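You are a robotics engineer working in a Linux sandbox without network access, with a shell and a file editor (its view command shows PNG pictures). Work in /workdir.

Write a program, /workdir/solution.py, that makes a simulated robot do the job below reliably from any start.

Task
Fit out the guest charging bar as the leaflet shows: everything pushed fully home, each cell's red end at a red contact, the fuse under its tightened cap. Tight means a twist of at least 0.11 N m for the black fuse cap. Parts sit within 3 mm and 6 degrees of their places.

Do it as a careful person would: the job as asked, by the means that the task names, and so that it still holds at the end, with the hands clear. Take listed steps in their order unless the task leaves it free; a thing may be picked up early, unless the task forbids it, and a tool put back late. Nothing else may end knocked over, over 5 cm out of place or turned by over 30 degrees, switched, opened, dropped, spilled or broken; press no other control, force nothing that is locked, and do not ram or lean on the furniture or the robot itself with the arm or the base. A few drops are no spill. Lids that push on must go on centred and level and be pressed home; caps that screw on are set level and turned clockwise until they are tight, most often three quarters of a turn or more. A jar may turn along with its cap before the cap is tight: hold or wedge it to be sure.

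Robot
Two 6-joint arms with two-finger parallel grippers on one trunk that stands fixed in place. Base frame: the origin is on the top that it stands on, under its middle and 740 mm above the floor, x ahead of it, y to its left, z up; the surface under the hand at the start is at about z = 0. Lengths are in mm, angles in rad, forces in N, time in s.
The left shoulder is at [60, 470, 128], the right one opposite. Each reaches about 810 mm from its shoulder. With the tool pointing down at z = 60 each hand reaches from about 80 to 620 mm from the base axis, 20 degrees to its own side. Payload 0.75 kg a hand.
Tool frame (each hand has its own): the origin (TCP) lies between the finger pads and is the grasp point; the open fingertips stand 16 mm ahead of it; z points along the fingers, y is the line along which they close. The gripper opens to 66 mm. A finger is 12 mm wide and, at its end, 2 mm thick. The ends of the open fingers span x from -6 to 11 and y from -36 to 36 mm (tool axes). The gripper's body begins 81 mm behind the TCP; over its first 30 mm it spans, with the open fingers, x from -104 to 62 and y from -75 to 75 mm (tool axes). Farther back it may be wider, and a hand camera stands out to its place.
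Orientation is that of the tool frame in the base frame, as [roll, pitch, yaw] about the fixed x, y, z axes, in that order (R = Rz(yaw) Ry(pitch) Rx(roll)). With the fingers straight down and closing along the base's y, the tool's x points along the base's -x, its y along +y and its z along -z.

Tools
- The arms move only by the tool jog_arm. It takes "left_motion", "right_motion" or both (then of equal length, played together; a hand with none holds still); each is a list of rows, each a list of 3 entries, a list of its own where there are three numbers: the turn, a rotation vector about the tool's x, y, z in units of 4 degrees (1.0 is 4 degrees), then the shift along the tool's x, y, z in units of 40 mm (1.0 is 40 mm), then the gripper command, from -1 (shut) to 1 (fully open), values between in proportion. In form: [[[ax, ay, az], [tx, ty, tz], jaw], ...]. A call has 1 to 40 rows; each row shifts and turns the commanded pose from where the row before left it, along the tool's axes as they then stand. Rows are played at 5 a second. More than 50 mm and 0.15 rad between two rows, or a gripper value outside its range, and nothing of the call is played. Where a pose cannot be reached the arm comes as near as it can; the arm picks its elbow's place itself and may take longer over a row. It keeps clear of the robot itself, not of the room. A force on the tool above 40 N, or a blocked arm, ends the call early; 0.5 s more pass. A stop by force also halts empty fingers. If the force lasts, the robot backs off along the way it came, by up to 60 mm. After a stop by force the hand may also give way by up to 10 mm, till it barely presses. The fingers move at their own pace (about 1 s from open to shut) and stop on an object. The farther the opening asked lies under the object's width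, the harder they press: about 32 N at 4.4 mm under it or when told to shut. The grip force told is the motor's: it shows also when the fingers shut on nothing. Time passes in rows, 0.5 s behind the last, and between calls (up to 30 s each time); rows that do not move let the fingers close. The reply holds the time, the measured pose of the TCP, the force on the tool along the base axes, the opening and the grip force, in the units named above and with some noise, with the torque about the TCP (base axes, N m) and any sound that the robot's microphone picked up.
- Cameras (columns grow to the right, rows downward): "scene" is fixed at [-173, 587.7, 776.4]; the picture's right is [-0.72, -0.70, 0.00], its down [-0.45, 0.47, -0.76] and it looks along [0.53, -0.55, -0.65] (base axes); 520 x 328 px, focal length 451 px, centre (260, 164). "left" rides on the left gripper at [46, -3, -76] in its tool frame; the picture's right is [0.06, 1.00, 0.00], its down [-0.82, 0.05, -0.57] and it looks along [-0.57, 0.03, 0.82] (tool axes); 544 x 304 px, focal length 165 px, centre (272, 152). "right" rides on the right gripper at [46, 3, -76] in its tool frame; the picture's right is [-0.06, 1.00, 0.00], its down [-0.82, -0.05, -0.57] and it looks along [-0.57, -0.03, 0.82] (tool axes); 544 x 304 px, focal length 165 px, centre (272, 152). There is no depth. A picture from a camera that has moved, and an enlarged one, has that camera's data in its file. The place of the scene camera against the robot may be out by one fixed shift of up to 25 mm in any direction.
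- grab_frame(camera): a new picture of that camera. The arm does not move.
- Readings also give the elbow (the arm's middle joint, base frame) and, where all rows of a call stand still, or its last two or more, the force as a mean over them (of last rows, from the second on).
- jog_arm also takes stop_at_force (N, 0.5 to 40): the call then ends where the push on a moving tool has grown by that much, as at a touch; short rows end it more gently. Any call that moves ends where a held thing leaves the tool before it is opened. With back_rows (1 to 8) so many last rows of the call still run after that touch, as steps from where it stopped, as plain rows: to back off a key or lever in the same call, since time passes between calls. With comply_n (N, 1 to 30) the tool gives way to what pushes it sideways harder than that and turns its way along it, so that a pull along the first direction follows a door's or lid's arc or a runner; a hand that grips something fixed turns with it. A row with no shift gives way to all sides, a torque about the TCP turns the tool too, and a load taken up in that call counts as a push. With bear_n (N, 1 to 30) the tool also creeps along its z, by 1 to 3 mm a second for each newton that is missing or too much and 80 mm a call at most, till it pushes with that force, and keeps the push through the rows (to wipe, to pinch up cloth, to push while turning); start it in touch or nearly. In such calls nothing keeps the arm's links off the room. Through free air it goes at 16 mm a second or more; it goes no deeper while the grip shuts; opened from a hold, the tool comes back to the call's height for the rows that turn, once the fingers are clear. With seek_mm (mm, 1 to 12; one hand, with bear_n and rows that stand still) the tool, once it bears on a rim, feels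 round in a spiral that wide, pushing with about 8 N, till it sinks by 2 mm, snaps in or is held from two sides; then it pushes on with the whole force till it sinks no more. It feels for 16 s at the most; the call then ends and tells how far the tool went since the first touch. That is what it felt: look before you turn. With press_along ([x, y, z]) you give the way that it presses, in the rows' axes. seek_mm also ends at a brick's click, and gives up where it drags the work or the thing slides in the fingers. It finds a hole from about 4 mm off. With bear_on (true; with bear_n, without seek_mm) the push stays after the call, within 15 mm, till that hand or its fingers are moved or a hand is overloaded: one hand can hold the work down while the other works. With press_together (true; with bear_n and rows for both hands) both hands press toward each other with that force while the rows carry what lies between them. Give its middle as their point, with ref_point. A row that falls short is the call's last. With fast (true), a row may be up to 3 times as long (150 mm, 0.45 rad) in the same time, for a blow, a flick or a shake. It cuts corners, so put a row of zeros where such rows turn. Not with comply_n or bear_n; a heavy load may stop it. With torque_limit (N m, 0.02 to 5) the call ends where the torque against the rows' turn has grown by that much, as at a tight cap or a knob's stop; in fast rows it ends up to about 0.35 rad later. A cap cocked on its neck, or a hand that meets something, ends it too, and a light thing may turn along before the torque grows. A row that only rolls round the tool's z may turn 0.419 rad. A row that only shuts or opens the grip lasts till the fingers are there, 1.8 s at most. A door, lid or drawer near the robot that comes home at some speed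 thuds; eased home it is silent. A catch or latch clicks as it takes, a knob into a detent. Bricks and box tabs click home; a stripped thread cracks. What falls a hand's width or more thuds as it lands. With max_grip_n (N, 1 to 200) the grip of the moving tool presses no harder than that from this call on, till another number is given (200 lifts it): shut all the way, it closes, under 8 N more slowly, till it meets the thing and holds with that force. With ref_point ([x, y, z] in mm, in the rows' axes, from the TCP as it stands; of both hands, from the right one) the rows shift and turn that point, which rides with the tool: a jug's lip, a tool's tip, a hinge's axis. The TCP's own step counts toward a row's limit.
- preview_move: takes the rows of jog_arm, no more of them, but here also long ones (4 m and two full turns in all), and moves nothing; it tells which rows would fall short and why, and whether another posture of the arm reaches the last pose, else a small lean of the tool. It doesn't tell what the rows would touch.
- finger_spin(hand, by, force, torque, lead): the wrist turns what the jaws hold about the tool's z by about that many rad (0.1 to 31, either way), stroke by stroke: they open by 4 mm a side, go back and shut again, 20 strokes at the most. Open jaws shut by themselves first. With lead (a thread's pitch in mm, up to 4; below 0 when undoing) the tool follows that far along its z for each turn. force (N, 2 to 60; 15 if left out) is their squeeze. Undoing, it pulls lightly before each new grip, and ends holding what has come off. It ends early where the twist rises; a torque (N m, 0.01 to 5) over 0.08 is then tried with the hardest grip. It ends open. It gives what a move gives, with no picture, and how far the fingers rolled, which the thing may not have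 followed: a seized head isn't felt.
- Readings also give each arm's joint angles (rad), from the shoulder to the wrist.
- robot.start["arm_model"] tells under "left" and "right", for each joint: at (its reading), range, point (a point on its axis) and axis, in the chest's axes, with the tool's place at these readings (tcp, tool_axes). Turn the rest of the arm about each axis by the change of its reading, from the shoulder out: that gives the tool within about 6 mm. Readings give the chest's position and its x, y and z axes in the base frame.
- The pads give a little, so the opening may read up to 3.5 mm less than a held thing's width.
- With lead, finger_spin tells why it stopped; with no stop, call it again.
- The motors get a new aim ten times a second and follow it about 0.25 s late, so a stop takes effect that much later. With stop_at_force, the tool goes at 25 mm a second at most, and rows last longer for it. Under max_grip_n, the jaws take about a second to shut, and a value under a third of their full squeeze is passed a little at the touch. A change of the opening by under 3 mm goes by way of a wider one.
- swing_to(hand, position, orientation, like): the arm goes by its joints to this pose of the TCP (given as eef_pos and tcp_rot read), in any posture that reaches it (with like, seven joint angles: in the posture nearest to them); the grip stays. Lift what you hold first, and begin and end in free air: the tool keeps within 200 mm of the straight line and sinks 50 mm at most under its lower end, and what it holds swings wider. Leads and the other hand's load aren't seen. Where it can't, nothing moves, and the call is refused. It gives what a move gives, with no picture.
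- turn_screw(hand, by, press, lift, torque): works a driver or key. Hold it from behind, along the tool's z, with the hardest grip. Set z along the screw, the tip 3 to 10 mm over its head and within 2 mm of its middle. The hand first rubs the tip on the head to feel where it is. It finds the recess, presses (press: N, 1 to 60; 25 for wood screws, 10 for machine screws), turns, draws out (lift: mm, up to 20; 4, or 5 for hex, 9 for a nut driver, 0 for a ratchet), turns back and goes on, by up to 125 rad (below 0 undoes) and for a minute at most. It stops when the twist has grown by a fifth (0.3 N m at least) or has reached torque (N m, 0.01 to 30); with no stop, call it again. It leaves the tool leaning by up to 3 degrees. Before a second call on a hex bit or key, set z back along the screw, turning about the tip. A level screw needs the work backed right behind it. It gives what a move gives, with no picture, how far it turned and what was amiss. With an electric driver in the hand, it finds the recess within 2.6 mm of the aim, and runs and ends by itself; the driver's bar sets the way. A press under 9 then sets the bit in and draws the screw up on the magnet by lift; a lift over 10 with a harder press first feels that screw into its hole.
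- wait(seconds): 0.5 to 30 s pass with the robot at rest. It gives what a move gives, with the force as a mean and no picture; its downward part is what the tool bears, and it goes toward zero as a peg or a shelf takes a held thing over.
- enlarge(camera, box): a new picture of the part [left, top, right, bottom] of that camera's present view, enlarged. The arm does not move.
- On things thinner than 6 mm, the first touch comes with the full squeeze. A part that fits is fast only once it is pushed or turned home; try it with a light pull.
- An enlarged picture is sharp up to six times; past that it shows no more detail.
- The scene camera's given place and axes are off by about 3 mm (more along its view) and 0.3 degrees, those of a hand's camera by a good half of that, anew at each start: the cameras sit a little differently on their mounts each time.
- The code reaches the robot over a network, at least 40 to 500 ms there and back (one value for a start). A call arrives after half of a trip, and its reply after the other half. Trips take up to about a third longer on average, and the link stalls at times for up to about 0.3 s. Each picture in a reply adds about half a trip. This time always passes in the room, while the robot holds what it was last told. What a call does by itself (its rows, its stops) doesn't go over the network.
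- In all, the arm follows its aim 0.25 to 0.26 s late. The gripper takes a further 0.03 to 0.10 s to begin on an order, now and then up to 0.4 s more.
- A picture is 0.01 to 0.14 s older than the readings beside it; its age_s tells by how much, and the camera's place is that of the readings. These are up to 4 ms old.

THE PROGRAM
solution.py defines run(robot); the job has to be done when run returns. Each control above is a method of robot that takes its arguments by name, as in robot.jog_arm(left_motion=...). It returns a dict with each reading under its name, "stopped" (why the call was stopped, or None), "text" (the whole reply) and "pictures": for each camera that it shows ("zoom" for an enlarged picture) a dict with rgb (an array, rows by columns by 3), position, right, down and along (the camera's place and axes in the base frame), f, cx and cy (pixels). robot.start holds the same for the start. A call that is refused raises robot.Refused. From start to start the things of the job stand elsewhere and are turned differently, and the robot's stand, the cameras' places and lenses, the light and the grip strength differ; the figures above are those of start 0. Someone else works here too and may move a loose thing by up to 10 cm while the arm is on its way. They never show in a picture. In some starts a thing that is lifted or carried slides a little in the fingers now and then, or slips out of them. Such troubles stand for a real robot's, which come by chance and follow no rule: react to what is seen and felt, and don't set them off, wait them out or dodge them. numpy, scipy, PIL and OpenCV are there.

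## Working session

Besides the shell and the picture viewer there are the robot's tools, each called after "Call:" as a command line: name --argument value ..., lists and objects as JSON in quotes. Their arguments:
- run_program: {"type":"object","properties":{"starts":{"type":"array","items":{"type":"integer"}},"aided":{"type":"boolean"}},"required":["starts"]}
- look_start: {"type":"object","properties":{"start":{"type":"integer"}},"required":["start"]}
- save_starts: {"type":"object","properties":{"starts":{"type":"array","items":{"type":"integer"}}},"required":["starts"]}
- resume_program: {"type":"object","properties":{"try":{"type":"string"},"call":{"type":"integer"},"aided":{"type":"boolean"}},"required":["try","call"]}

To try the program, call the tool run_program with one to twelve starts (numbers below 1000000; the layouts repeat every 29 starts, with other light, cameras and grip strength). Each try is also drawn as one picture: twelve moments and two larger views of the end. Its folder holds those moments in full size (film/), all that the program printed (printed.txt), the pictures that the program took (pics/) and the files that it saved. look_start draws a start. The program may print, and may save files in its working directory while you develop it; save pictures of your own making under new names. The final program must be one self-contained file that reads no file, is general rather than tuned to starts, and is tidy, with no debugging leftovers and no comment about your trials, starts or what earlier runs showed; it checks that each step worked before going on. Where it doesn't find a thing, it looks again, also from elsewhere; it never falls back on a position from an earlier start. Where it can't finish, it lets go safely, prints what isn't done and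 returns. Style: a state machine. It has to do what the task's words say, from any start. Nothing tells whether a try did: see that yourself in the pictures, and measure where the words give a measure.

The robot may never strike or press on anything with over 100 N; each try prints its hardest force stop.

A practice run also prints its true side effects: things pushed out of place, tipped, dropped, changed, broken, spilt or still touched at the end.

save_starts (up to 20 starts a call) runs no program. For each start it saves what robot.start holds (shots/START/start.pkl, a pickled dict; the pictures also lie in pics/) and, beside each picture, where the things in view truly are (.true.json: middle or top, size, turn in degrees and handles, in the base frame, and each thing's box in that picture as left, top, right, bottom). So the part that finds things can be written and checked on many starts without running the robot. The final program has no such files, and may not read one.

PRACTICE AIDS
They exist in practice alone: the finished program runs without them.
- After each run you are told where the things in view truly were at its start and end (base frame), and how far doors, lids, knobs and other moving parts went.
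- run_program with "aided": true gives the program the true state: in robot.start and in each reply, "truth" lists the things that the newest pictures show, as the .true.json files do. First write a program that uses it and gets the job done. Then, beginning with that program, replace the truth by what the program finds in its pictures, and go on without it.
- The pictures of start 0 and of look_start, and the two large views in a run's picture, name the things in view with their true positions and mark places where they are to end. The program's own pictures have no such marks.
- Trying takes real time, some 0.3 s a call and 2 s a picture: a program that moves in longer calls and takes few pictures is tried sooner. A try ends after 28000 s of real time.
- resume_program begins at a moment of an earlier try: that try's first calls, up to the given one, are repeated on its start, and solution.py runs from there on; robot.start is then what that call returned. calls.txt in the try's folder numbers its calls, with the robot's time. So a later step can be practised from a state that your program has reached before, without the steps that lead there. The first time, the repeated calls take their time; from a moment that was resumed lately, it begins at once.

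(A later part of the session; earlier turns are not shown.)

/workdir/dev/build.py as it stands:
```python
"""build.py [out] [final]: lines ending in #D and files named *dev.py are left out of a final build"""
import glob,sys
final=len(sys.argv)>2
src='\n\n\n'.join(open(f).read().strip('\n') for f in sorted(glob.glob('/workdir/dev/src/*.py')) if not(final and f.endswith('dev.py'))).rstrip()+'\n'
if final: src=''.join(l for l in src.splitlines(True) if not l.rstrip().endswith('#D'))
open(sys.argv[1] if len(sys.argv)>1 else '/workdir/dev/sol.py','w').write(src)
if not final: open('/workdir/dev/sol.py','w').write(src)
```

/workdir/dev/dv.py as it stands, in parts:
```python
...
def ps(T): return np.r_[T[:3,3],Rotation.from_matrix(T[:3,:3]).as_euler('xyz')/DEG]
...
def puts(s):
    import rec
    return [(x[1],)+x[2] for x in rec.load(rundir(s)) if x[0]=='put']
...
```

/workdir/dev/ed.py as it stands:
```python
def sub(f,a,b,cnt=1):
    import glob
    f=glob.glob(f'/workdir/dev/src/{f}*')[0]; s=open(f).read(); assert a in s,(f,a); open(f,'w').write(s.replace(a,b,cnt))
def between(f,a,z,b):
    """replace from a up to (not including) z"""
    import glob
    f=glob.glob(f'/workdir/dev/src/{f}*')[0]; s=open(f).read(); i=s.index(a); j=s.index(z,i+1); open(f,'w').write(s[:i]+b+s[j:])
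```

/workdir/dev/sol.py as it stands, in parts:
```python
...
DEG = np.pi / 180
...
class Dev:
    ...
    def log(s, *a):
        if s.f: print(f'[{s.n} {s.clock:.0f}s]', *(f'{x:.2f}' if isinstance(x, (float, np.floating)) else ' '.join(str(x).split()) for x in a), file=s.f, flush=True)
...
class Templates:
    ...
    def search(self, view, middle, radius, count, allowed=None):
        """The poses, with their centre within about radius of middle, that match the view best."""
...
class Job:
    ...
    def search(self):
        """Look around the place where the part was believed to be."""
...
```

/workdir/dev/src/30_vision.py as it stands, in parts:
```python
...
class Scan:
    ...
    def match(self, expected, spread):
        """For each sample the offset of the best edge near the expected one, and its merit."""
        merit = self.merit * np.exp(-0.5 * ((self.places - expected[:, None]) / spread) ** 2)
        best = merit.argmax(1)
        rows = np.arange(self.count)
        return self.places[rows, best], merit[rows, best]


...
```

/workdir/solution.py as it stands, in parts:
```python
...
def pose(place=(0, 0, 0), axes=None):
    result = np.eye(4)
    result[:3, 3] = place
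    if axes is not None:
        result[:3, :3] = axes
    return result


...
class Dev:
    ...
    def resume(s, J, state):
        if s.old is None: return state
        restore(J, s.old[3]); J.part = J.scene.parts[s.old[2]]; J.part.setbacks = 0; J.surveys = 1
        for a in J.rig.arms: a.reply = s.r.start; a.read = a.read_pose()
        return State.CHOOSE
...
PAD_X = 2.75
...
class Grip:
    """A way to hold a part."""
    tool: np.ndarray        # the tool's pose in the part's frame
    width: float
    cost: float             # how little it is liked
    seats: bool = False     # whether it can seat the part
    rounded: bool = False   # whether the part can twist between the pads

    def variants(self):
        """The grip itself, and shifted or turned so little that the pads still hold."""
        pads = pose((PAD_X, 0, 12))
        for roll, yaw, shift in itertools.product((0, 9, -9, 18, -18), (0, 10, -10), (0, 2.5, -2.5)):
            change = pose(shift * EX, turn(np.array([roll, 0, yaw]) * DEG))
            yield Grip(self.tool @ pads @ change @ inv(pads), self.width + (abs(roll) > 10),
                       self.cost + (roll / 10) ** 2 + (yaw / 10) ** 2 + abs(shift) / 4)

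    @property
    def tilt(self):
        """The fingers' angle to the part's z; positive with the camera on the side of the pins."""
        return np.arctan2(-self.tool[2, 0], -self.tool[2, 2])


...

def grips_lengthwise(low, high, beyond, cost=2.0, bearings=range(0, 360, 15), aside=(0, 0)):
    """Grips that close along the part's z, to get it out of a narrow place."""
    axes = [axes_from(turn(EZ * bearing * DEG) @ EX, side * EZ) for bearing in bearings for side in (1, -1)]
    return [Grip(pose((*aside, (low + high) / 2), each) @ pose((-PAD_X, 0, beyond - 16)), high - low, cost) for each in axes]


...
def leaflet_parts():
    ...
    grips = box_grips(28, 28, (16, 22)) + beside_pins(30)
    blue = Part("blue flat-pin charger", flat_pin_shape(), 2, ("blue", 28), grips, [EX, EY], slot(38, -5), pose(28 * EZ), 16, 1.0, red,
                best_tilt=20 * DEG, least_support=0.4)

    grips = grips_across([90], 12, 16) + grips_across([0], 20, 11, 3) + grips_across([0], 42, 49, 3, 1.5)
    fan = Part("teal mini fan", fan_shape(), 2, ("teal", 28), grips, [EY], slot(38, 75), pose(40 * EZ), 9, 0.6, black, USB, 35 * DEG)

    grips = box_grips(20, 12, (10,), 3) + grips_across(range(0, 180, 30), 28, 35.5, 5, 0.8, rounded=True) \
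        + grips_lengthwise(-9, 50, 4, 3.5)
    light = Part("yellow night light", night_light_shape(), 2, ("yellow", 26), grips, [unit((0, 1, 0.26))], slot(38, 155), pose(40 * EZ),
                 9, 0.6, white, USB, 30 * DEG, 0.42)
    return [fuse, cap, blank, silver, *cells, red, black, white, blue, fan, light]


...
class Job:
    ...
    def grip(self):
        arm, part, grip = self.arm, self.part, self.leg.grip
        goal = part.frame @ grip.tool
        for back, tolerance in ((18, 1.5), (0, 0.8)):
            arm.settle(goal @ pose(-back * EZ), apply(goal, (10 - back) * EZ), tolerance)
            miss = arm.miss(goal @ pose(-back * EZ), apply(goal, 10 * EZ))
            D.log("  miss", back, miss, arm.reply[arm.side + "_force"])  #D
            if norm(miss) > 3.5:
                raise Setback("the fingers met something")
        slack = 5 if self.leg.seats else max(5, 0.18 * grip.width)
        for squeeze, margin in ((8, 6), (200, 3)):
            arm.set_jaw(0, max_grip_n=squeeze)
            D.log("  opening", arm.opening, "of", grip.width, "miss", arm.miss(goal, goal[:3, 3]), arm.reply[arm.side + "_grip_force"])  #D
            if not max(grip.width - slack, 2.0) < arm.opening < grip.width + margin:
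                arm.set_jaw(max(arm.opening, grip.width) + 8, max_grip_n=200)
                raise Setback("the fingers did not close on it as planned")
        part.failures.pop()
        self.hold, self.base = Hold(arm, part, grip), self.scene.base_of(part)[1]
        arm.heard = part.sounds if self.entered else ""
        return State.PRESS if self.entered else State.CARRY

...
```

```bash
cd /workdir/dev; grep -v "== \(CHOOSE\|PLAN\|APPROACH\|RECOVER\|LOCATE\|GRIP\)\|base\|miss " ../runs/033_start314/log.txt | cut -c1-175 | head -150
```

```text
[0 0s] resumed 032_start314 ('SURVEY', 11)
[0 0s] SETBACK it is not to be seen
[0 0s] == SURVEY yellow night light cpu 1
[30 938s] found yellow night light [ 32.8 -52.9 7.4 79.2 -14.3 136.2] 0.40 1.00
[35 963s] located [ 33.2 -55.4 7.5 -79.3 10.5 -42.4] [0.42] 1.00 364.12 moved [ 0.5 -2.5 0.2 -2.6 -2.7 1.4]
[35 963s] leg right w 59 tilt -0.00 tool [ 52.8 -46.3 21. 177.3 -25.2 140.7] goal [ 102.7 -65.7 8.2 -80.7 -14.8 -137.4] False
[38 974s] near [ 0.5 1.3 -2.3 2.7 -3.9 -3. ] 0.48 0.63 181.47 0.99
[40 976s] near [-0. 0.2 -1.3 0. -1.5 -0.5] 0.52 0.71 179.34 0.96
[45 983s] == CARRY yellow night light cpu 18
[46 984s] == SET_DOWN yellow night light cpu 18
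[47 993s] HEARD thud
[47 993s] STOPPED stopped in row 40 (right hand): the held thing left the tool; the commanded pose is now the measured one
[47 993s] SETBACK stopped in row 40 (right hand): the held thing left the tool; the commanded pose is now the measured one
[48 994s] == SET_DOWN yellow night light cpu 18
[49 999s] SETBACK it slipped out of the fingers
[55 1007s] located [141.9 -65.3 45.6 24. 10.7 -66.9] [0.] 1.00 0.00 moved [ 3.8 7.5 -14. -20.1 52.9 22.8]
[55 1007s] == SEARCH yellow night light cpu 19
[59 1014s] searched [43.6 90.7 7.3 74.5 1. 86.9] 0.59 1.00
[59 1014s] SETBACK it was not where it had been
[63 1025s] located [42.2 92.7 5.7 75.4 -0.9 87.1] [0.71] 1.00 341.37 moved [-1.4 2. -1.6 1.9 0.8 0.2]
[63 1025s] leg left w 20 tilt 60.00 tool [ 58. 91.7 20. 179.1 -15.4 177.3] goal [231.1 146.2 80. 0. 0. 89.8] True
[67 1040s] near [-2.9 4. -1.3 0.6 0. 0.5] 0.53 0.26 181.49 0.98
[69 1042s] near [ 2.4 -0.5 6.5 -0.8 0.9 1.9] 0.51 0.61 182.43 1.00
[74 1049s] == CARRY yellow night light cpu 25
[77 1055s] slid [-2.9 0.2 0.2 -0.6 -2.8 0.8] 1.11
[77 1055s] in hand [-2.5 0.2 -1. -0.5 -0. 0.9] 0.54 116.08
[77 1055s] offset [ 0.3 -1.16 48.59] [-0.6 0.2 0.3]
[77 1055s] room -0.70 leeway 0.56 support 0.54
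[77 1055s] == INSERT yellow night light cpu 26
[79 1058s] in hand [ 0.8 -0. -0.6 0. 0. 0. ] 0.59 128.53
[79 1058s] offset [-2.05 -0.97 16.72] [-0.8 0.3 0.2]
[81 1061s] peck [0. 0.] [-0.33 -0.24 11.81] [ 1.26 -2.65 7.46] out [-1.6, 1.2, 13.1]
[82 1063s] peck [0. 0.] [-0.33 -0.24 11.81] [ 1.8 -3.16 7.42] out [-3.0, 3.7, 17.4]
[84 1064s] in hand [ 0. -0. -0.1 -0. 0.1 -0.1] 0.61 127.63
[84 1064s] offset [ 1.4 0.36 15.65] [-0. -0.2 0. ]
[88 1070s] peck [0.38 0. ] [ 0.15 -0.78 12.28] [ 1.14 -2.3 7.36] out [-1.5, 1.7, 14.9]
[89 1071s] peck [0.38 0. ] [ 0.15 -0.78 12.28] [ 2.22 -3.41 7.53] out [-3.4, 0.9, 18.7]
[91 1073s] in hand [ 0. 0. -0. 0. 0.1 -0. ] 0.61 129.19
[91 1073s] offset [ 0.15 0.34 15.07] [-0.1 -0.1 -0.2]
[94 1077s] peck [-0.38 0.38] [-0.09 0.08 12. ] [ 0.73 -1.72 7.68] out [-0.2, -0.5, 14.0]
[96 1079s] in hand [-0. -0. 0. 0. 0.1 -0. ] 0.61 127.63
[96 1079s] offset [ 1.39 -0.12 16.28] [-0.1 0.1 -0.1]
[100 1084s] peck [0.95 0.19] [ 1.22 1.07 11.5 ] [ 1.76 -1.74 7.53] out [-0.6, 0.4, 13.6]
[102 1086s] in hand [ 0. -0.1 -0.1 0.1 0.1 -0.1] 0.58 129.98
[102 1086s] offset [-1. 0.04 15.77] [-0. 0.1 0.2]
[106 1091s] peck [-1.14 0. ] [-1.65 0.16 11.1 ] [ 0.29 -2.33 7.52] out [-4.6, 1.8, 14.1]
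[108 1093s] in hand [-0. 0. 0. -0. 0. -0.1] 0.62 128.44
[108 1093s] offset [ 1.89 0.08 15.81] [-0. -0.2 0. ]
[112 1098s] peck [ 0.95 -0.38] [ 0.99 -0.89 11.84] [ 1.68 -3.56 7.65] out [-1.1, 1.5, 14.4]
[114 1100s] in hand [ 0. 0. -0. -0. 0. 0.1] 0.61 129.21
[114 1100s] offset [-0.6 -0.47 15.91] [-0. -0. -0.2]
[118 1105s] peck [0. 0.76] [-0.55 0.91 11.13] [ 1.14 -1.73 7.54] out [-3.1, -2.1, 13.7]
[120 1107s] in hand [ 0. -0. -0. 0.1 0. -0. ] 0.60 129.24
[120 1107s] offset [ 1.08 0.38 16.31] [ 0.1 0. -0.2]
[124 1112s] peck [-0.76 -0.76] [-1.22 -0.8 10.82] [ 0.05 -2.33 7.42] out [-2.4, 0.2, 13.6]
[125 1114s] peck [-0.76 -0.76] [-1.22 -0.8 10.82] [ 0.37 -3.22 7.47] out [-2.6, 9.6, 18.4]
[127 1115s] in hand [ 0. -0. -0. -0. 0. -0.] 0.62 129.05
[127 1115s] offset [-0.47 0. 14.57] [ 0. 0.1 -0.2]
[131 1121s] peck [0.95 0.38] [ 1.01 0.54 11.46] [ 2.11 -0.92 7.53] out [-3.0, -0.6, 13.8]
[133 1122s] in hand [ 0. 0. -0. 0.1 0. -0. ] 0.60 129.04
[133 1122s] offset [-0.57 0.19 15.13] [ 0.1 0. -0.2]
[137 1128s] peck [-0.19 -0.76] [-0.14 0.46 11.67] [ 1.2 -3.26 7.56] out [-3.2, -0.9, 15.5]
[139 1129s] in hand [-0. -0. 0. 0. 0. -0.] 0.59 127.50
[139 1129s] offset [ 0.27 -0.04 15.79] [ 0. 0. -0.]
[142 1134s] peck [-1.14 0.76] [-1.18 0.84 11.4 ] [ 0.49 -1.18 7.7 ] out [-2.8, 0.0, 13.2]
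[144 1135s] in hand [ 0. -0. 0. 0.1 0. -0. ] 0.62 130.49
[144 1135s] offset [ 1.32 0.04 16.49] [-0.1 -0.1 -0.1]
[147 1140s] peck [1.9 0. ] [ 2.35 0.13 11.67] [ 3.04 -1.72 7.58] out [-0.8, 0.9, 14.4]
[149 1141s] in hand [ 0. 0. -0.1 -0. 0. -0. ] 0.60 129.85
[149 1141s] offset [-0.48 0.22 14.37] [ 0.1 0.1 -0.3]
[151 1144s] peck [0.19 1.33] [ 0.14 1.05 11.15] [ 1.1 -0.94 7.55] out [-1.6, 2.1, 13.6]
[153 1146s] in hand [-0. -0. -0. 0. 0.1 -0. ] 0.61 127.53
[153 1146s] offset [-0.16 -0.38 16.07] [-0. 0.2 0.1]
[156 1150s] peck [-1.52 -0.38] [-1.32 -0.61 11.13] [ 0.11 -2.12 7.39] out [-1.7, 1.2, 13.6]
[157 1152s] peck [-1.52 -0.38] [-1.32 -0.61 11.13] [ 0.34 -2.57 7.41] out [-2.0, 1.1, 19.4]
[157 1152s] SETBACK it does not go in
[158 1154s] == SET_DOWN yellow night light cpu 29
[160 1160s] slid [-1.1 -0.1 1.3 0.5 -1.4 -0.4] 1.01
[160 1160s] in hand [ 0.2 -0. -0.2 0.2 0.1 -0.4] 0.43 139.15
[168 1172s] located [133.2 172.8 5.3 -72.4 -1. 88.6] [0.44] 1.00 362.89 moved [-4.6 4.2 -1. 1.3 3.2 -1.3]
[168 1172s] leg left w 28 tilt 40.00 tool [ 91.2 173.5 23.9 -178.8 -32.4 -2.1] goal [231.1 146.2 80. 0. 0. -90.2] True
[171 1180s] near [ 2.4 4.4 -2.3 0.4 0.3 0.3] 0.51 0.72 167.89 1.00
[173 1182s] near [-0.6 -1.1 -0.8 0.1 -0.1 0.2] 0.24 0.13 169.73 0.72
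[173 1182s] SETBACK it is no longer there
[178 1189s] located [135. 177.6 5.5 72.4 2.4 -91.3] [0.39] 1.00 367.53 moved [-0.6 0.4 2.5 1. -0.4 -0.1]
[178 1189s] leg left w 28 tilt -20.00 tool [ 94.1 177.6 25.1 176. 52.4 175.6] goal [231.1 146.2 80. 0. 0. -90.2] True
[181 1197s] near [ 1.6 2.2 -0.7 -0.3 0.6 -0.1] 0.37 0.32 87.58 1.00
[183 1199s] near [ 2. -2. 0.3 -0.1 0.1 0.2] 0.41 0.38 87.94 0.99
[188 1207s] == CARRY yellow night light cpu 36
[191 1214s] slid [-6.4 -2.1 2.7 3.5 -6.1 0.7] 1.14
[191 1214s] in hand [-2.8 0.3 3.6 -0.3 0. -0.4] 0.51 59.71
[191 1214s] offset [ 2.74 -1.34 37.94] [-0.3 0.3 0.5]
[191 1214s] room 25.00 leeway 0.65 support 0.51
[191 1214s] == INSERT yellow night light cpu 37
[193 1216s] slid [-4. -0.9 -0.6 1.6 -6.5 -0.2] 1.08
[193 1216s] in hand [-0.2 0.3 0.3 -0.6 -0. 0. ] 0.55 67.76
[193 1216s] offset [-0.25 -2.09 16.95] [-0.3 0.5 -0.3]
[197 1223s] peck [0. 0.] [-2.75 -2.99 15.33] [-2.8 -2.89 10.2 ] out [-0.7, -2.7, 25.8]
[199 1224s] slid [-1.9 -0.5 -5.3 -0.3 -6.2 2.7] 1.18
[199 1224s] in hand [-1.9 -0.5 -5.3 -0.3 -6.2 2.7] 0.51 69.77
[199 1224s] offset [ 5.79 2.5 15.15] [-0. -6.2 -3.1]
[203 1232s] peck [0. 0.] [-3.06 -1.28 13.59] [-3.07 -2.4 0.33] IN [-1.0, -4.2, 15.9]
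[204 1232s] slid [ 4.4 7.4 -3.6 -11.3 2.1 -5. ] 1.35
[204 1232s] in hand [ 4.4 7.4 -3.6 -11.3 2.1 -5. ] 0.52 77.82
[204 1232s] offset [-6.21 6.64 5.24] [12. 3. -0.9]
[206 1235s] slid [ 1.6 4. -4.5 -7. -0.5 -3.6] 1.33
[206 1235s] in hand [ 1.6 4. -4.5 -7. -0.5 -3.6] 0.41 83.18
[206 1235s] offset [ 1.95 8.38 11.28] [8.9 0.3 0.7]
[210 1243s] peck [-0.38 0. ] [-0.64 -0.39 11.57] [ 1.05 -0.28 4.12] IN [2.7, -0.2, 8.9]
[210 1243s] == PRESS yellow night light cpu 41
[211 1244s] press 8 [-0.3 0.13 -1.31] [-0.4 -0.8 -0.2] [-1.1, 0.6, 7.6]
[212 1246s] press 13 [ 2.38 -0.32 -5.75] [-0.3 -1.1 -0.2] [-2.1, -0.1, 8.4]
[213 1247s] press 18 [ 2.45 0.17 -7.62] [-0.5 -2. 0.3] [7.1, -7.2, 14.0]
[214 1248s] eased [ 2.51 -0.06 -7.64] [8.6, -4.2, 8.2]
[215 1248s] slid [-0.4 -0.4 3.6 2.8 -1.2 -2.8] 1.62
[215 1248s] in hand [-0.4 -0.4 3.6 2.8 -1.2 -2.8] 0.35 80.50
[215 1248s] offset [ 1.45 -1.86 -11.39] [-2.1 -2.1 4.3]
[215 1248s] SETBACK it has slid off its seat
[216 1251s] == SET_DOWN yellow night light cpu 42
[218 1256s] slid [-6. -0.8 0.1 0.3 -1.4 4.8] 1.84
[218 1256s] in hand [-6. -0.8 0.1 0.3 -1.4 4.8] 0.26 84.53
[226 1269s] located [143.3 149.8 10. -66.2 -3. 98.2] [0.43] 1.00 342.89 moved [ 6.2 -15.7 -0.1 3.7 9.9 8.9]
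[226 1269s] leg left w 28 tilt 30.00 tool [102.3 144.4 31.2 151.5 -30.5 36.3] goal [231.1 146.2 80. 0. 0. -90.2] True
[229 1281s] near [-0.2 0. -0.6 -2. 0. 0.6] 0.30 0.02 155.50 0.27
[229 1281s] SETBACK it is no longer there
[233 1285s] located [139.2 148.1 8.6 66.1 7. -84.8] [0.4] 1.00 354.35 moved [-4.1 -1.7 -1.3 3.9 0.6 -2.9]
[233 1285s] leg left w 20 tilt 60.00 tool [ 126.2 144.9 25.2 -173. -6. 4.5] goal [231.1 146.2 80. 0. 0. -90.2] True
[236 1292s] near [ 2. -0.1 -0.2 0.1 0.9 -0.4] 0.27 0.07 181.44 0.71
[236 1292s] SETBACK it is no longer there
[240 1297s] located [139.8 161.1 7. 68.7 4.6 -80.6] [0.51] 1.00 322.26 moved [ 0.6 13. -1.7 -2.1 -2.9 3.9]
[240 1297s] leg left w 28 tilt -10.00 tool [ 99.6 152.7 27.9 171.3 58.4 -178.1] goal [231.1 146.2 80. 0. 0. -90.2] True
[241 1301s] SETBACK there is no clear way
[245 1306s] located [144.1 165.5 5.5 -72.2 -2.2 100.9] [0.42] 1.00 354.72 moved [ 4.4 4.4 -1.5 -1.8 -3.9 1.3]
[245 1306s] leg left w 20 tilt 60.00 tool [ 129.6 162.1 20.7 -177.8 -12.2 10.4] goal [231.1 146.2 80. 0. 0. 89.8] True
[248 1312s] near [-1.3 -4. -1.4 0.2 1. -0.4] 0.50 0.68 182.23 0.97
[250 1314s] near [ 3.1 -1.4 0.2 -0.8 2.2 0.1] 0.46 0.72 181.98 1.00
[255 1322s] == CARRY yellow night light cpu 57
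[258 1328s] slid [ 3.8 0.1 -1.1 -0. 2.9 0.2] 1.16
[258 1328s] in hand [ 3.8 0.1 -1.1 -0. 2.9 0.2] 0.52 144.58
[258 1328s] offset [ 3.07 -3.89 40.68] [-0.8 -3.3 0.1]
[258 1328s] room 6.53 leeway 0.19 support 0.52
[258 1328s] == INSERT yellow night light cpu 57
[260 1331s] slid [ 0.6 0. -1.3 -0. 2.2 -0. ] 1.09
[260 1331s] in hand [ 0.1 0. -0.3 -0. 0. -0. ] 0.43 135.07
[260 1331s] offset [-0.44 -3.56 19.79] [-0.4 0.3 0.3]
[262 1334s] HEARD snap
[264 1337s] peck [0. 0.] [-0.11 -1.89 13.32] [-0.28 -2.15 12.95] out [11.6, -5.6, 28.6]
[266 1339s] slid [-1.6 -0.2 2.2 0.2 -3.8 -0.2] 1.02
[266 1339s] in hand [-0.5 0.1 0.3 -0.1 0. 0.2] 0.39 134.30
[266 1339s] offset [-1.44 -2.9 14.06] [-0.2 -0.3 -0.2]
```

```bash
cd /workdir/dev; cat > t_x.py <<'E'
from dv import *
for s,ns in(('032_start314',(470,520)),('033_start314',(0,40))):
    for n in ns:
        W=[y for y in puts(s) if y[1]=='state' and y[0]<=n][-1][4]
        print(s,n,[ (a['offsets']/DEG).round(1) for a in W['arms']],ps(W['bar']))
E
python3 t_x.py; python3 - <<'E'
import glob,re
for f in sorted(glob.glob('/workdir/runs/0*/log.txt')):
    L=open(f).read().split('\n')
    for i,l in enumerate(L):
        if re.search(r'leg \w+ w (59|60) ',l):
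            t0=None; out=''
            for m in L[i+1:i+30]:
                t=re.match(r'\[\d+ (\d+)s',m)
                if not t: continue
                if 'opening' in m: out+=' '+m.split()[3]+'/'+m.split()[-1]
                if '== CARRY' in m: t0=int(t[1])
                if 'in hand' in m: out+=' '+m.split('in hand')[1]
                if 'SETBACK' in m or '== CHOOSE' in m:
                    if t0: print(f.split('/')[3],re.search(r'tool \[(.*?)\]',l)[1],int(t[1])-t0,'s',out,'SLIP' if 'SETBACK' in m else '')
                    break
E
```

```text
032_start314 470 [array([-1.2,  0.5, -0. ,  3.2, -1.2, -0.1]), array([-0.1, -0.2, -0.1,  0.4, -0.2, -1.9])] [230.53 -29.83   0.     0.     0.    -0.2 ]
032_start314 520 [array([-1.3,  0.5, -0. ,  3.3, -1.3, -0.1]), array([-0.1, -0.3,  0. ,  0.4, -0.2, -2. ])] [230.87 -30.11   0.     0.     0.    -0.18]
033_start314 0 [array([-1.2,  0.5, -0. ,  3.2, -1.2, -0.1]), array([-0.1, -0.2, -0.1,  0.4, -0.2, -1.9])] [230.53 -29.83   0.     0.     0.    -0.2 ]
033_start314 40 [array([0., 0., 0., 0., 0., 0.]), array([-0. , -0.3,  0.2,  0.4, -0.3, -2.1])] [228.99 -31.13   0.     0.     0.     0.05]
024_start82 461.2 19.6 24.1 178.6 -12.9 2.1 20 s  58.10/8.50 57.80/32.10  [ 2.4 0.2 2.6 1.4 2.6 -3.4] 0.62 167.04 
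025_start65  354.6 -108.8 23.5 -174.6 -2.4 -175.5 15 s  58.70/6.60 58.10/22.70  [ 0.1 -0.2 -0.5 -1.1 0. -0.2] 0.58 178.44 
027_start226  296.5 -120. 22.9 -174.7 2.5 -177.  21 s  58.70/6.40 58.00/30.50  [-0.7 -0.3 0.9 0.4 -0. 0.6] 0.59 181.80 
027_start227 464.5 19.5 25. 178.1 -16.9 1.8 20 s  58.30/6.40 58.00/22.20  [-0.5 0.1 1.7 -0.5 -0.1 -0.4] 0.67 167.71 
027_start239  347.5 -135. 24.9 175.7 15.5 -1.3 19 s  58.40/6.80 57.80/22.80  [-0.5 -0.3 0.7 0.3 -0. -0.3] 0.61 181.80 
027_start255  292.2 -120.1 24.6 172.8 27.7 3.4 20 s  58.60/5.10 57.60/31.40  [ 2.3 0.1 -0.5 0.3 -0.1 -0.2] 0.60 176.43 
028_start256 462.3 19.1 24.1 178.8 -13. 2.1 22 s  58.20/6.60 58.00/22.60  [ 1.4 0.2 1.7 -0.1 0.2 -0.5] 0.62 167.04 
028_start268  345. -138.8 25.6 175.6 14.6 -2.8 19 s  58.10/7.10 57.70/26.30  [ 0.7 -0.1 1.1 -0.3 0.1 -0.9] 0.58 181.80 
028_start284  296.1 -119.2 23.4 -173. -13.5 -172.1 19 s  58.40/7.70 57.80/31.10  [ 0.2 -0.2 -1.5 3.6 -0.1 1.7] 0.64 167.71 
028_start285 462.2 20.5 25. 178.5 -16.6 2.  20 s  58.40/5.00 57.60/31.70  [ 0.3 0. 2.2 -0.5 0.1 -0.8] 0.68 166.37 
029_start313  296.5 -121.7 23.1 -174. 1.8 -177.  19 s  58.60/7.90 57.80/32.00  [-0.6 -0.2 1.8 0.3 -0. 0.5] 0.61 180.46 
029_start342  292.7 -121. 25.2 171.8 29.3 4.4 6 s  58.20/8.50 57.80/30.10 SLIP
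032_start314 461.6 21. 25.3 178.6 -16.9 1.7 11 s  58.30/7.60 58.00/27.70 SLIP
033_start314  52.8 -46.3 21. 177.3 -25.2 140.7 10 s  58.70/5.10 58.00/27.30 SLIP
```

```bash
cd /workdir/dev; python3 - <<'E'
from ed import *
sub('12','J.surveys = 1\n','J.surveys = 1; J.rig.sight_bar = lambda *a: None\n')
sub('60','''    rounded: bool = False   # whether the part can twist between the pads
''','''    rounded: bool = False   # whether the part can twist between the pads
    gentle: bool = False    # whether the full squeeze would shoot the part out
''')
sub('60','''(yaw / 10) ** 2 + abs(shift) / 4)''','''(yaw / 10) ** 2 + abs(shift) / 4, gentle=self.gentle)''')
sub('60','''bearings=range(0, 360, 15), aside=(0, 0)):''','''bearings=range(0, 360, 15), aside=(0, 0), gentle=False):''')
sub('60','''    return [Grip(pose((*aside, (low + high) / 2), each) @ pose((-PAD_X, 0, beyond - 16)), high - low, cost) for each in axes]''','''    return [Grip(pose((*aside, (low + high) / 2), each) @ pose((-PAD_X, 0, beyond - 16)), high - low, cost, gentle=gentle)
            for each in axes]''')
sub('60','grips_lengthwise(-9, 50, 4, 3.5)','grips_lengthwise(-9, 50, 4, 3.5, gentle=True)')
sub('80','for squeeze, margin in ((8, 6), (200, 3)):','for squeeze, margin in ((8, 6), (9 if grip.gentle else 200, 3)):')
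E
python3 build.py; python3 build.py /workdir/solution.py
```

```text
(no output)
```

Call:
resume_program --try "032_start314" --call 488

```text
start 314: the program ran to its end; ended at 1065 s after 90 calls; force stops 0; side effects: none; picture: runs/034_start314/film.png
truly, at the start (base frame, mm): ceramic fuse middle [378.0, -245.0, 20.0], turned 90.0 degrees; white usb charger middle [496.0, 236.0, 13.0], turned -168.0 degrees; black usb charger middle [298.0, 95.0, 32.0], turned 120.0 degrees; red travel adaptor middle [348.0, 0.0, 29.0], turned 90.0 degrees; silver battery charger middle [348.0, -90.0, 34.0], turned 90.0 degrees; green blanking plug middle [457.0, -353.0, 19.0], turned 130.0 degrees; yellow night light middle [468.0, 19.0, 12.0], turned 25.0 degrees; teal mini fan middle [416.0, 35.0, 55.0], turned 90.0 degrees; blue flat-pin charger middle [416.0, -45.0, 31.0], turned 90.0 degrees; purple cell middle [389.0, -185.0, 35.0], turned -90.0 degrees; purple cell middle [427.0, -185.0, 35.0], turned 90.0 degrees; black fuse cap middle [266.0, -361.0, 13.0], turned 144.0 degrees; plug block middle [378.0, -40.0, 18.0], turned -90.0 degrees; charging bar leaflet middle [579.0, -60.0, 133.0], turned -90.0 degrees; yellow disc middle [370.0, -470.0, 13.0], turned -70.0 degrees; thumb screw middle [312.0, 313.0, 19.0], turned 90.0 degrees
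truly, at the end (base frame, mm): white usb charger middle [230.0, 144.0, 51.0], turned 90.0 degrees; black usb charger middle [230.0, 56.0, 51.0], turned -90.0 degrees; red travel adaptor middle [230.0, -32.0, 45.0], turned -90.0 degrees; silver battery charger middle [230.0, -120.0, 50.0], turned 90.0 degrees; green blanking plug middle [230.0, -208.0, 40.0], turned 90.0 degrees; yellow night light middle [231.0, 144.0, 101.0], turned 90.0 degrees; teal mini fan middle [230.0, 55.0, 111.0], turned 90.0 degrees; blue flat-pin charger middle [230.0, -32.0, 75.0], turned 90.0 degrees; purple cell middle [242.0, -120.0, 73.0], turned 90.0 degrees; purple cell middle [217.0, -120.0, 73.0], turned 90.0 degrees; black fuse cap middle [230.0, -272.0, 53.0], turned 14.0 degrees; blue disc middle [240.0, -470.0, 16.0], turned -70.0 degrees; circuit board middle [266.0, 359.0, 24.0], turned -90.0 degrees; battery case middle [245.0, 580.0, 11.0], turned -90.0 degrees; yellow fuse middle [316.0, 359.0, 23.0], turned -90.0 degrees; yellow disc middle [370.0, -470.0, 13.0], turned -70.0 degrees
yellow night light, choose: it is not to be seen
The bar is fitted out.
```

```bash
cd /workdir/dev; grep -v "== \(CHOOSE\|PLAN\|APPROACH\|RECOVER\|LOCATE\|GRIP\)\|base\|\] miss " ../runs/034_start314/log.txt | cut -c1-175 | head -70
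```

```text
[0 0s] resumed 032_start314 ('SURVEY', 11)
[0 0s] SETBACK it is not to be seen
[0 0s] == SURVEY yellow night light cpu 1
[30 938s] found yellow night light [ 33.3 -52.6 7.5 78.9 -15.7 136.5] 0.58 1.00
[35 959s] located [ 33.2 -52.3 6. 75.6 -2.5 133.8] [0.67] 1.00 363.14 moved [ -0.1 0.3 -1.6 -7. -11.7 -3.2]
[35 959s] leg right w 59 tilt -48.01 tool [ 53.2 -45.7 19.6 178.3 -33.1 130.5] goal [ 108.6 -152.8 5.4 75.4 0. 30. ] False
[38 970s] near [ 1.4 -0.2 -0. 0.4 -0.7 -0.3] 0.71 0.77 184.16 1.00
[40 972s] near [ 0. 0.4 -0.9 -0.1 -0.1 0.1] 0.70 0.71 181.88 0.98
[44 979s] STOPPED stopped in row 1 (right hand): the held thing left the tool; the commanded pose is now the measured one
[44 979s] opening 50.00 of 59 miss [-0.03 -0.76 -3.78] 6.80
[45 980s] opening 50.00 of 59 miss [-0.12 -0.66 -3.78] 8.90
[45 980s] == CARRY yellow night light cpu 15
[46 981s] == SET_DOWN yellow night light cpu 15
[49 990s] slid [-1.4 -1.1 3.7 0.5 -5. 0.5] 0.77
[49 990s] in hand [ 1.4 -0.5 1.3 0.3 -0. -0.3] 0.09 148.93
[57 1003s] located [ 125.1 -140.3 9. 80.5 15.4 19.7] [0.72] 1.00 331.34 moved [ 15.5 14.4 5.1 -1.6 16.8 -11.2]
[57 1003s] leg right w 28 tilt 70.00 tool [ 138.1 -178.1 24.6 165.6 -10.3 117.2] goal [231.1 146.2 80. 0. 0. 89.8] True
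[60 1016s] near [ 1.9 -1. -0.7 0.3 -0.9 0.3] 0.73 0.73 184.63 1.00
[62 1018s] near [ 0.3 0.2 -0.3 -0.1 -0.3 -0. ] 0.73 0.74 183.61 1.00
[67 1026s] opening 27.00 of 28 miss [0.11 0.36 0.8 ] 6.70
[68 1027s] opening 26.30 of 28 miss [-0.19 -0.04 0.7 ] 28.00
[68 1027s] == CARRY yellow night light cpu 20
[71 1035s] slid [ 0.9 1. 0.7 -1.7 0.4 0.7] 1.03
[71 1035s] in hand [ 0.9 1. 0.7 -1.4 0.1 0.8] 0.66 170.10
[71 1035s] offset [ 2.16 -0.97 44.16] [1.7 0.8 0.4]
[71 1035s] room 11.02 leeway 0.43 support 0.66
[71 1035s] == INSERT yellow night light cpu 22
[73 1038s] slid [ 0. -0. -0.1 0.4 0.4 0.1] 1.02
[73 1038s] in hand [ 0. -0. 0. 0.5 0.1 0.1] 0.67 166.31
[73 1038s] offset [ 0.01 -0.69 20.78] [ 0.5 -0.8 -0.9]
[76 1044s] peck [0. 0.] [-0.03 0.06 10.81] [0.5 0.56 4.67] IN [1.0, -12.1, 5.9]
[77 1044s] slid [ 0.2 0. -0.6 0.9 1.2 0.4] 1.04
[77 1044s] in hand [ 0.1 -0. -0.2 -0.4 0.1 -0.1] 0.62 146.59
[77 1044s] offset [0.48 0.52 6.12] [0.1 1.2 0.5]
[77 1044s] == PRESS yellow night light cpu 24
[78 1046s] HEARD snap
[78 1046s] press 8 [-1.46 -0.76 0.41] [-0.1 1.2 0.8] [1.2, 2.3, 9.5]
[79 1048s] press 13 [-0.75 -0.04 0.02] [-0.3 1. 1.2] [-1.1, -1.6, 17.1]
[80 1049s] eased [-0.99 0.08 0.15] [-0.4, 15.5, -1.6]
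[80 1049s] == RELEASE yellow night light cpu 24
[82 1052s] == CHECK yellow night light cpu 24
[83 1052s] check yellow night light [ 0.1 0.1 1. -0.2 0.3 0.1] 0.89 70.52 1.00 of 2.00
[83 1052s] == INSPECT yellow night light cpu 24
[85 1055s] check black USB charger [ 0.6 -0.1 -0.8 -0. -0.8 0.1] 0.83 122.57 0.97 of 2.00
[85 1055s] check white USB charger [-0.1 0.1 0.1 -0. -0.6 -0.8] 0.46 120.11 1.00 of 2.00
[85 1055s] check teal mini fan [ 0.3 -1. -0.8 0.6 -0.1 0.3] 0.69 242.88 0.75 of 2.00
[85 1055s] check yellow night light [ 0.3 -0.1 -0.6 -0.1 0.7 0.1] 0.69 135.48 1.00 of 2.00
[87 1058s] check silver battery charger [ 0. -0.1 0. -0.2 0.2 -0. ] 0.51 372.78 0.72 of 2.00
[87 1058s] check purple cell [ 0.3 -0.1 0.2 -0.3 0. -0.2] 0.73 114.71 0.92 of 2.00
[87 1058s] check purple cell [-0.5 0.2 0.8 0.9 -0. 0.1] 0.55 115.06 0.72 of 2.00
[87 1058s] check red travel adaptor [ 1.1 0.4 -2. -0.4 1.4 -0. ] 0.64 104.51 1.00 of 2.00
[87 1058s] check blue flat-pin charger [-1.2 -0.4 1.8 0.2 0.3 0.5] 0.74 186.44 0.88 of 2.00
[89 1061s] check fuse cap [-0.1 0.4 -0.3 0.2 -1.5 0. ] 0.55 138.15 1.00 of 2.00
[89 1061s] check green blanking plug [ 0.8 0.1 -1.8 0.5 1.3 0.6] 0.72 166.14 1.00 of 2.00
[89 1061s] == FINISH yellow night light cpu 27
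```

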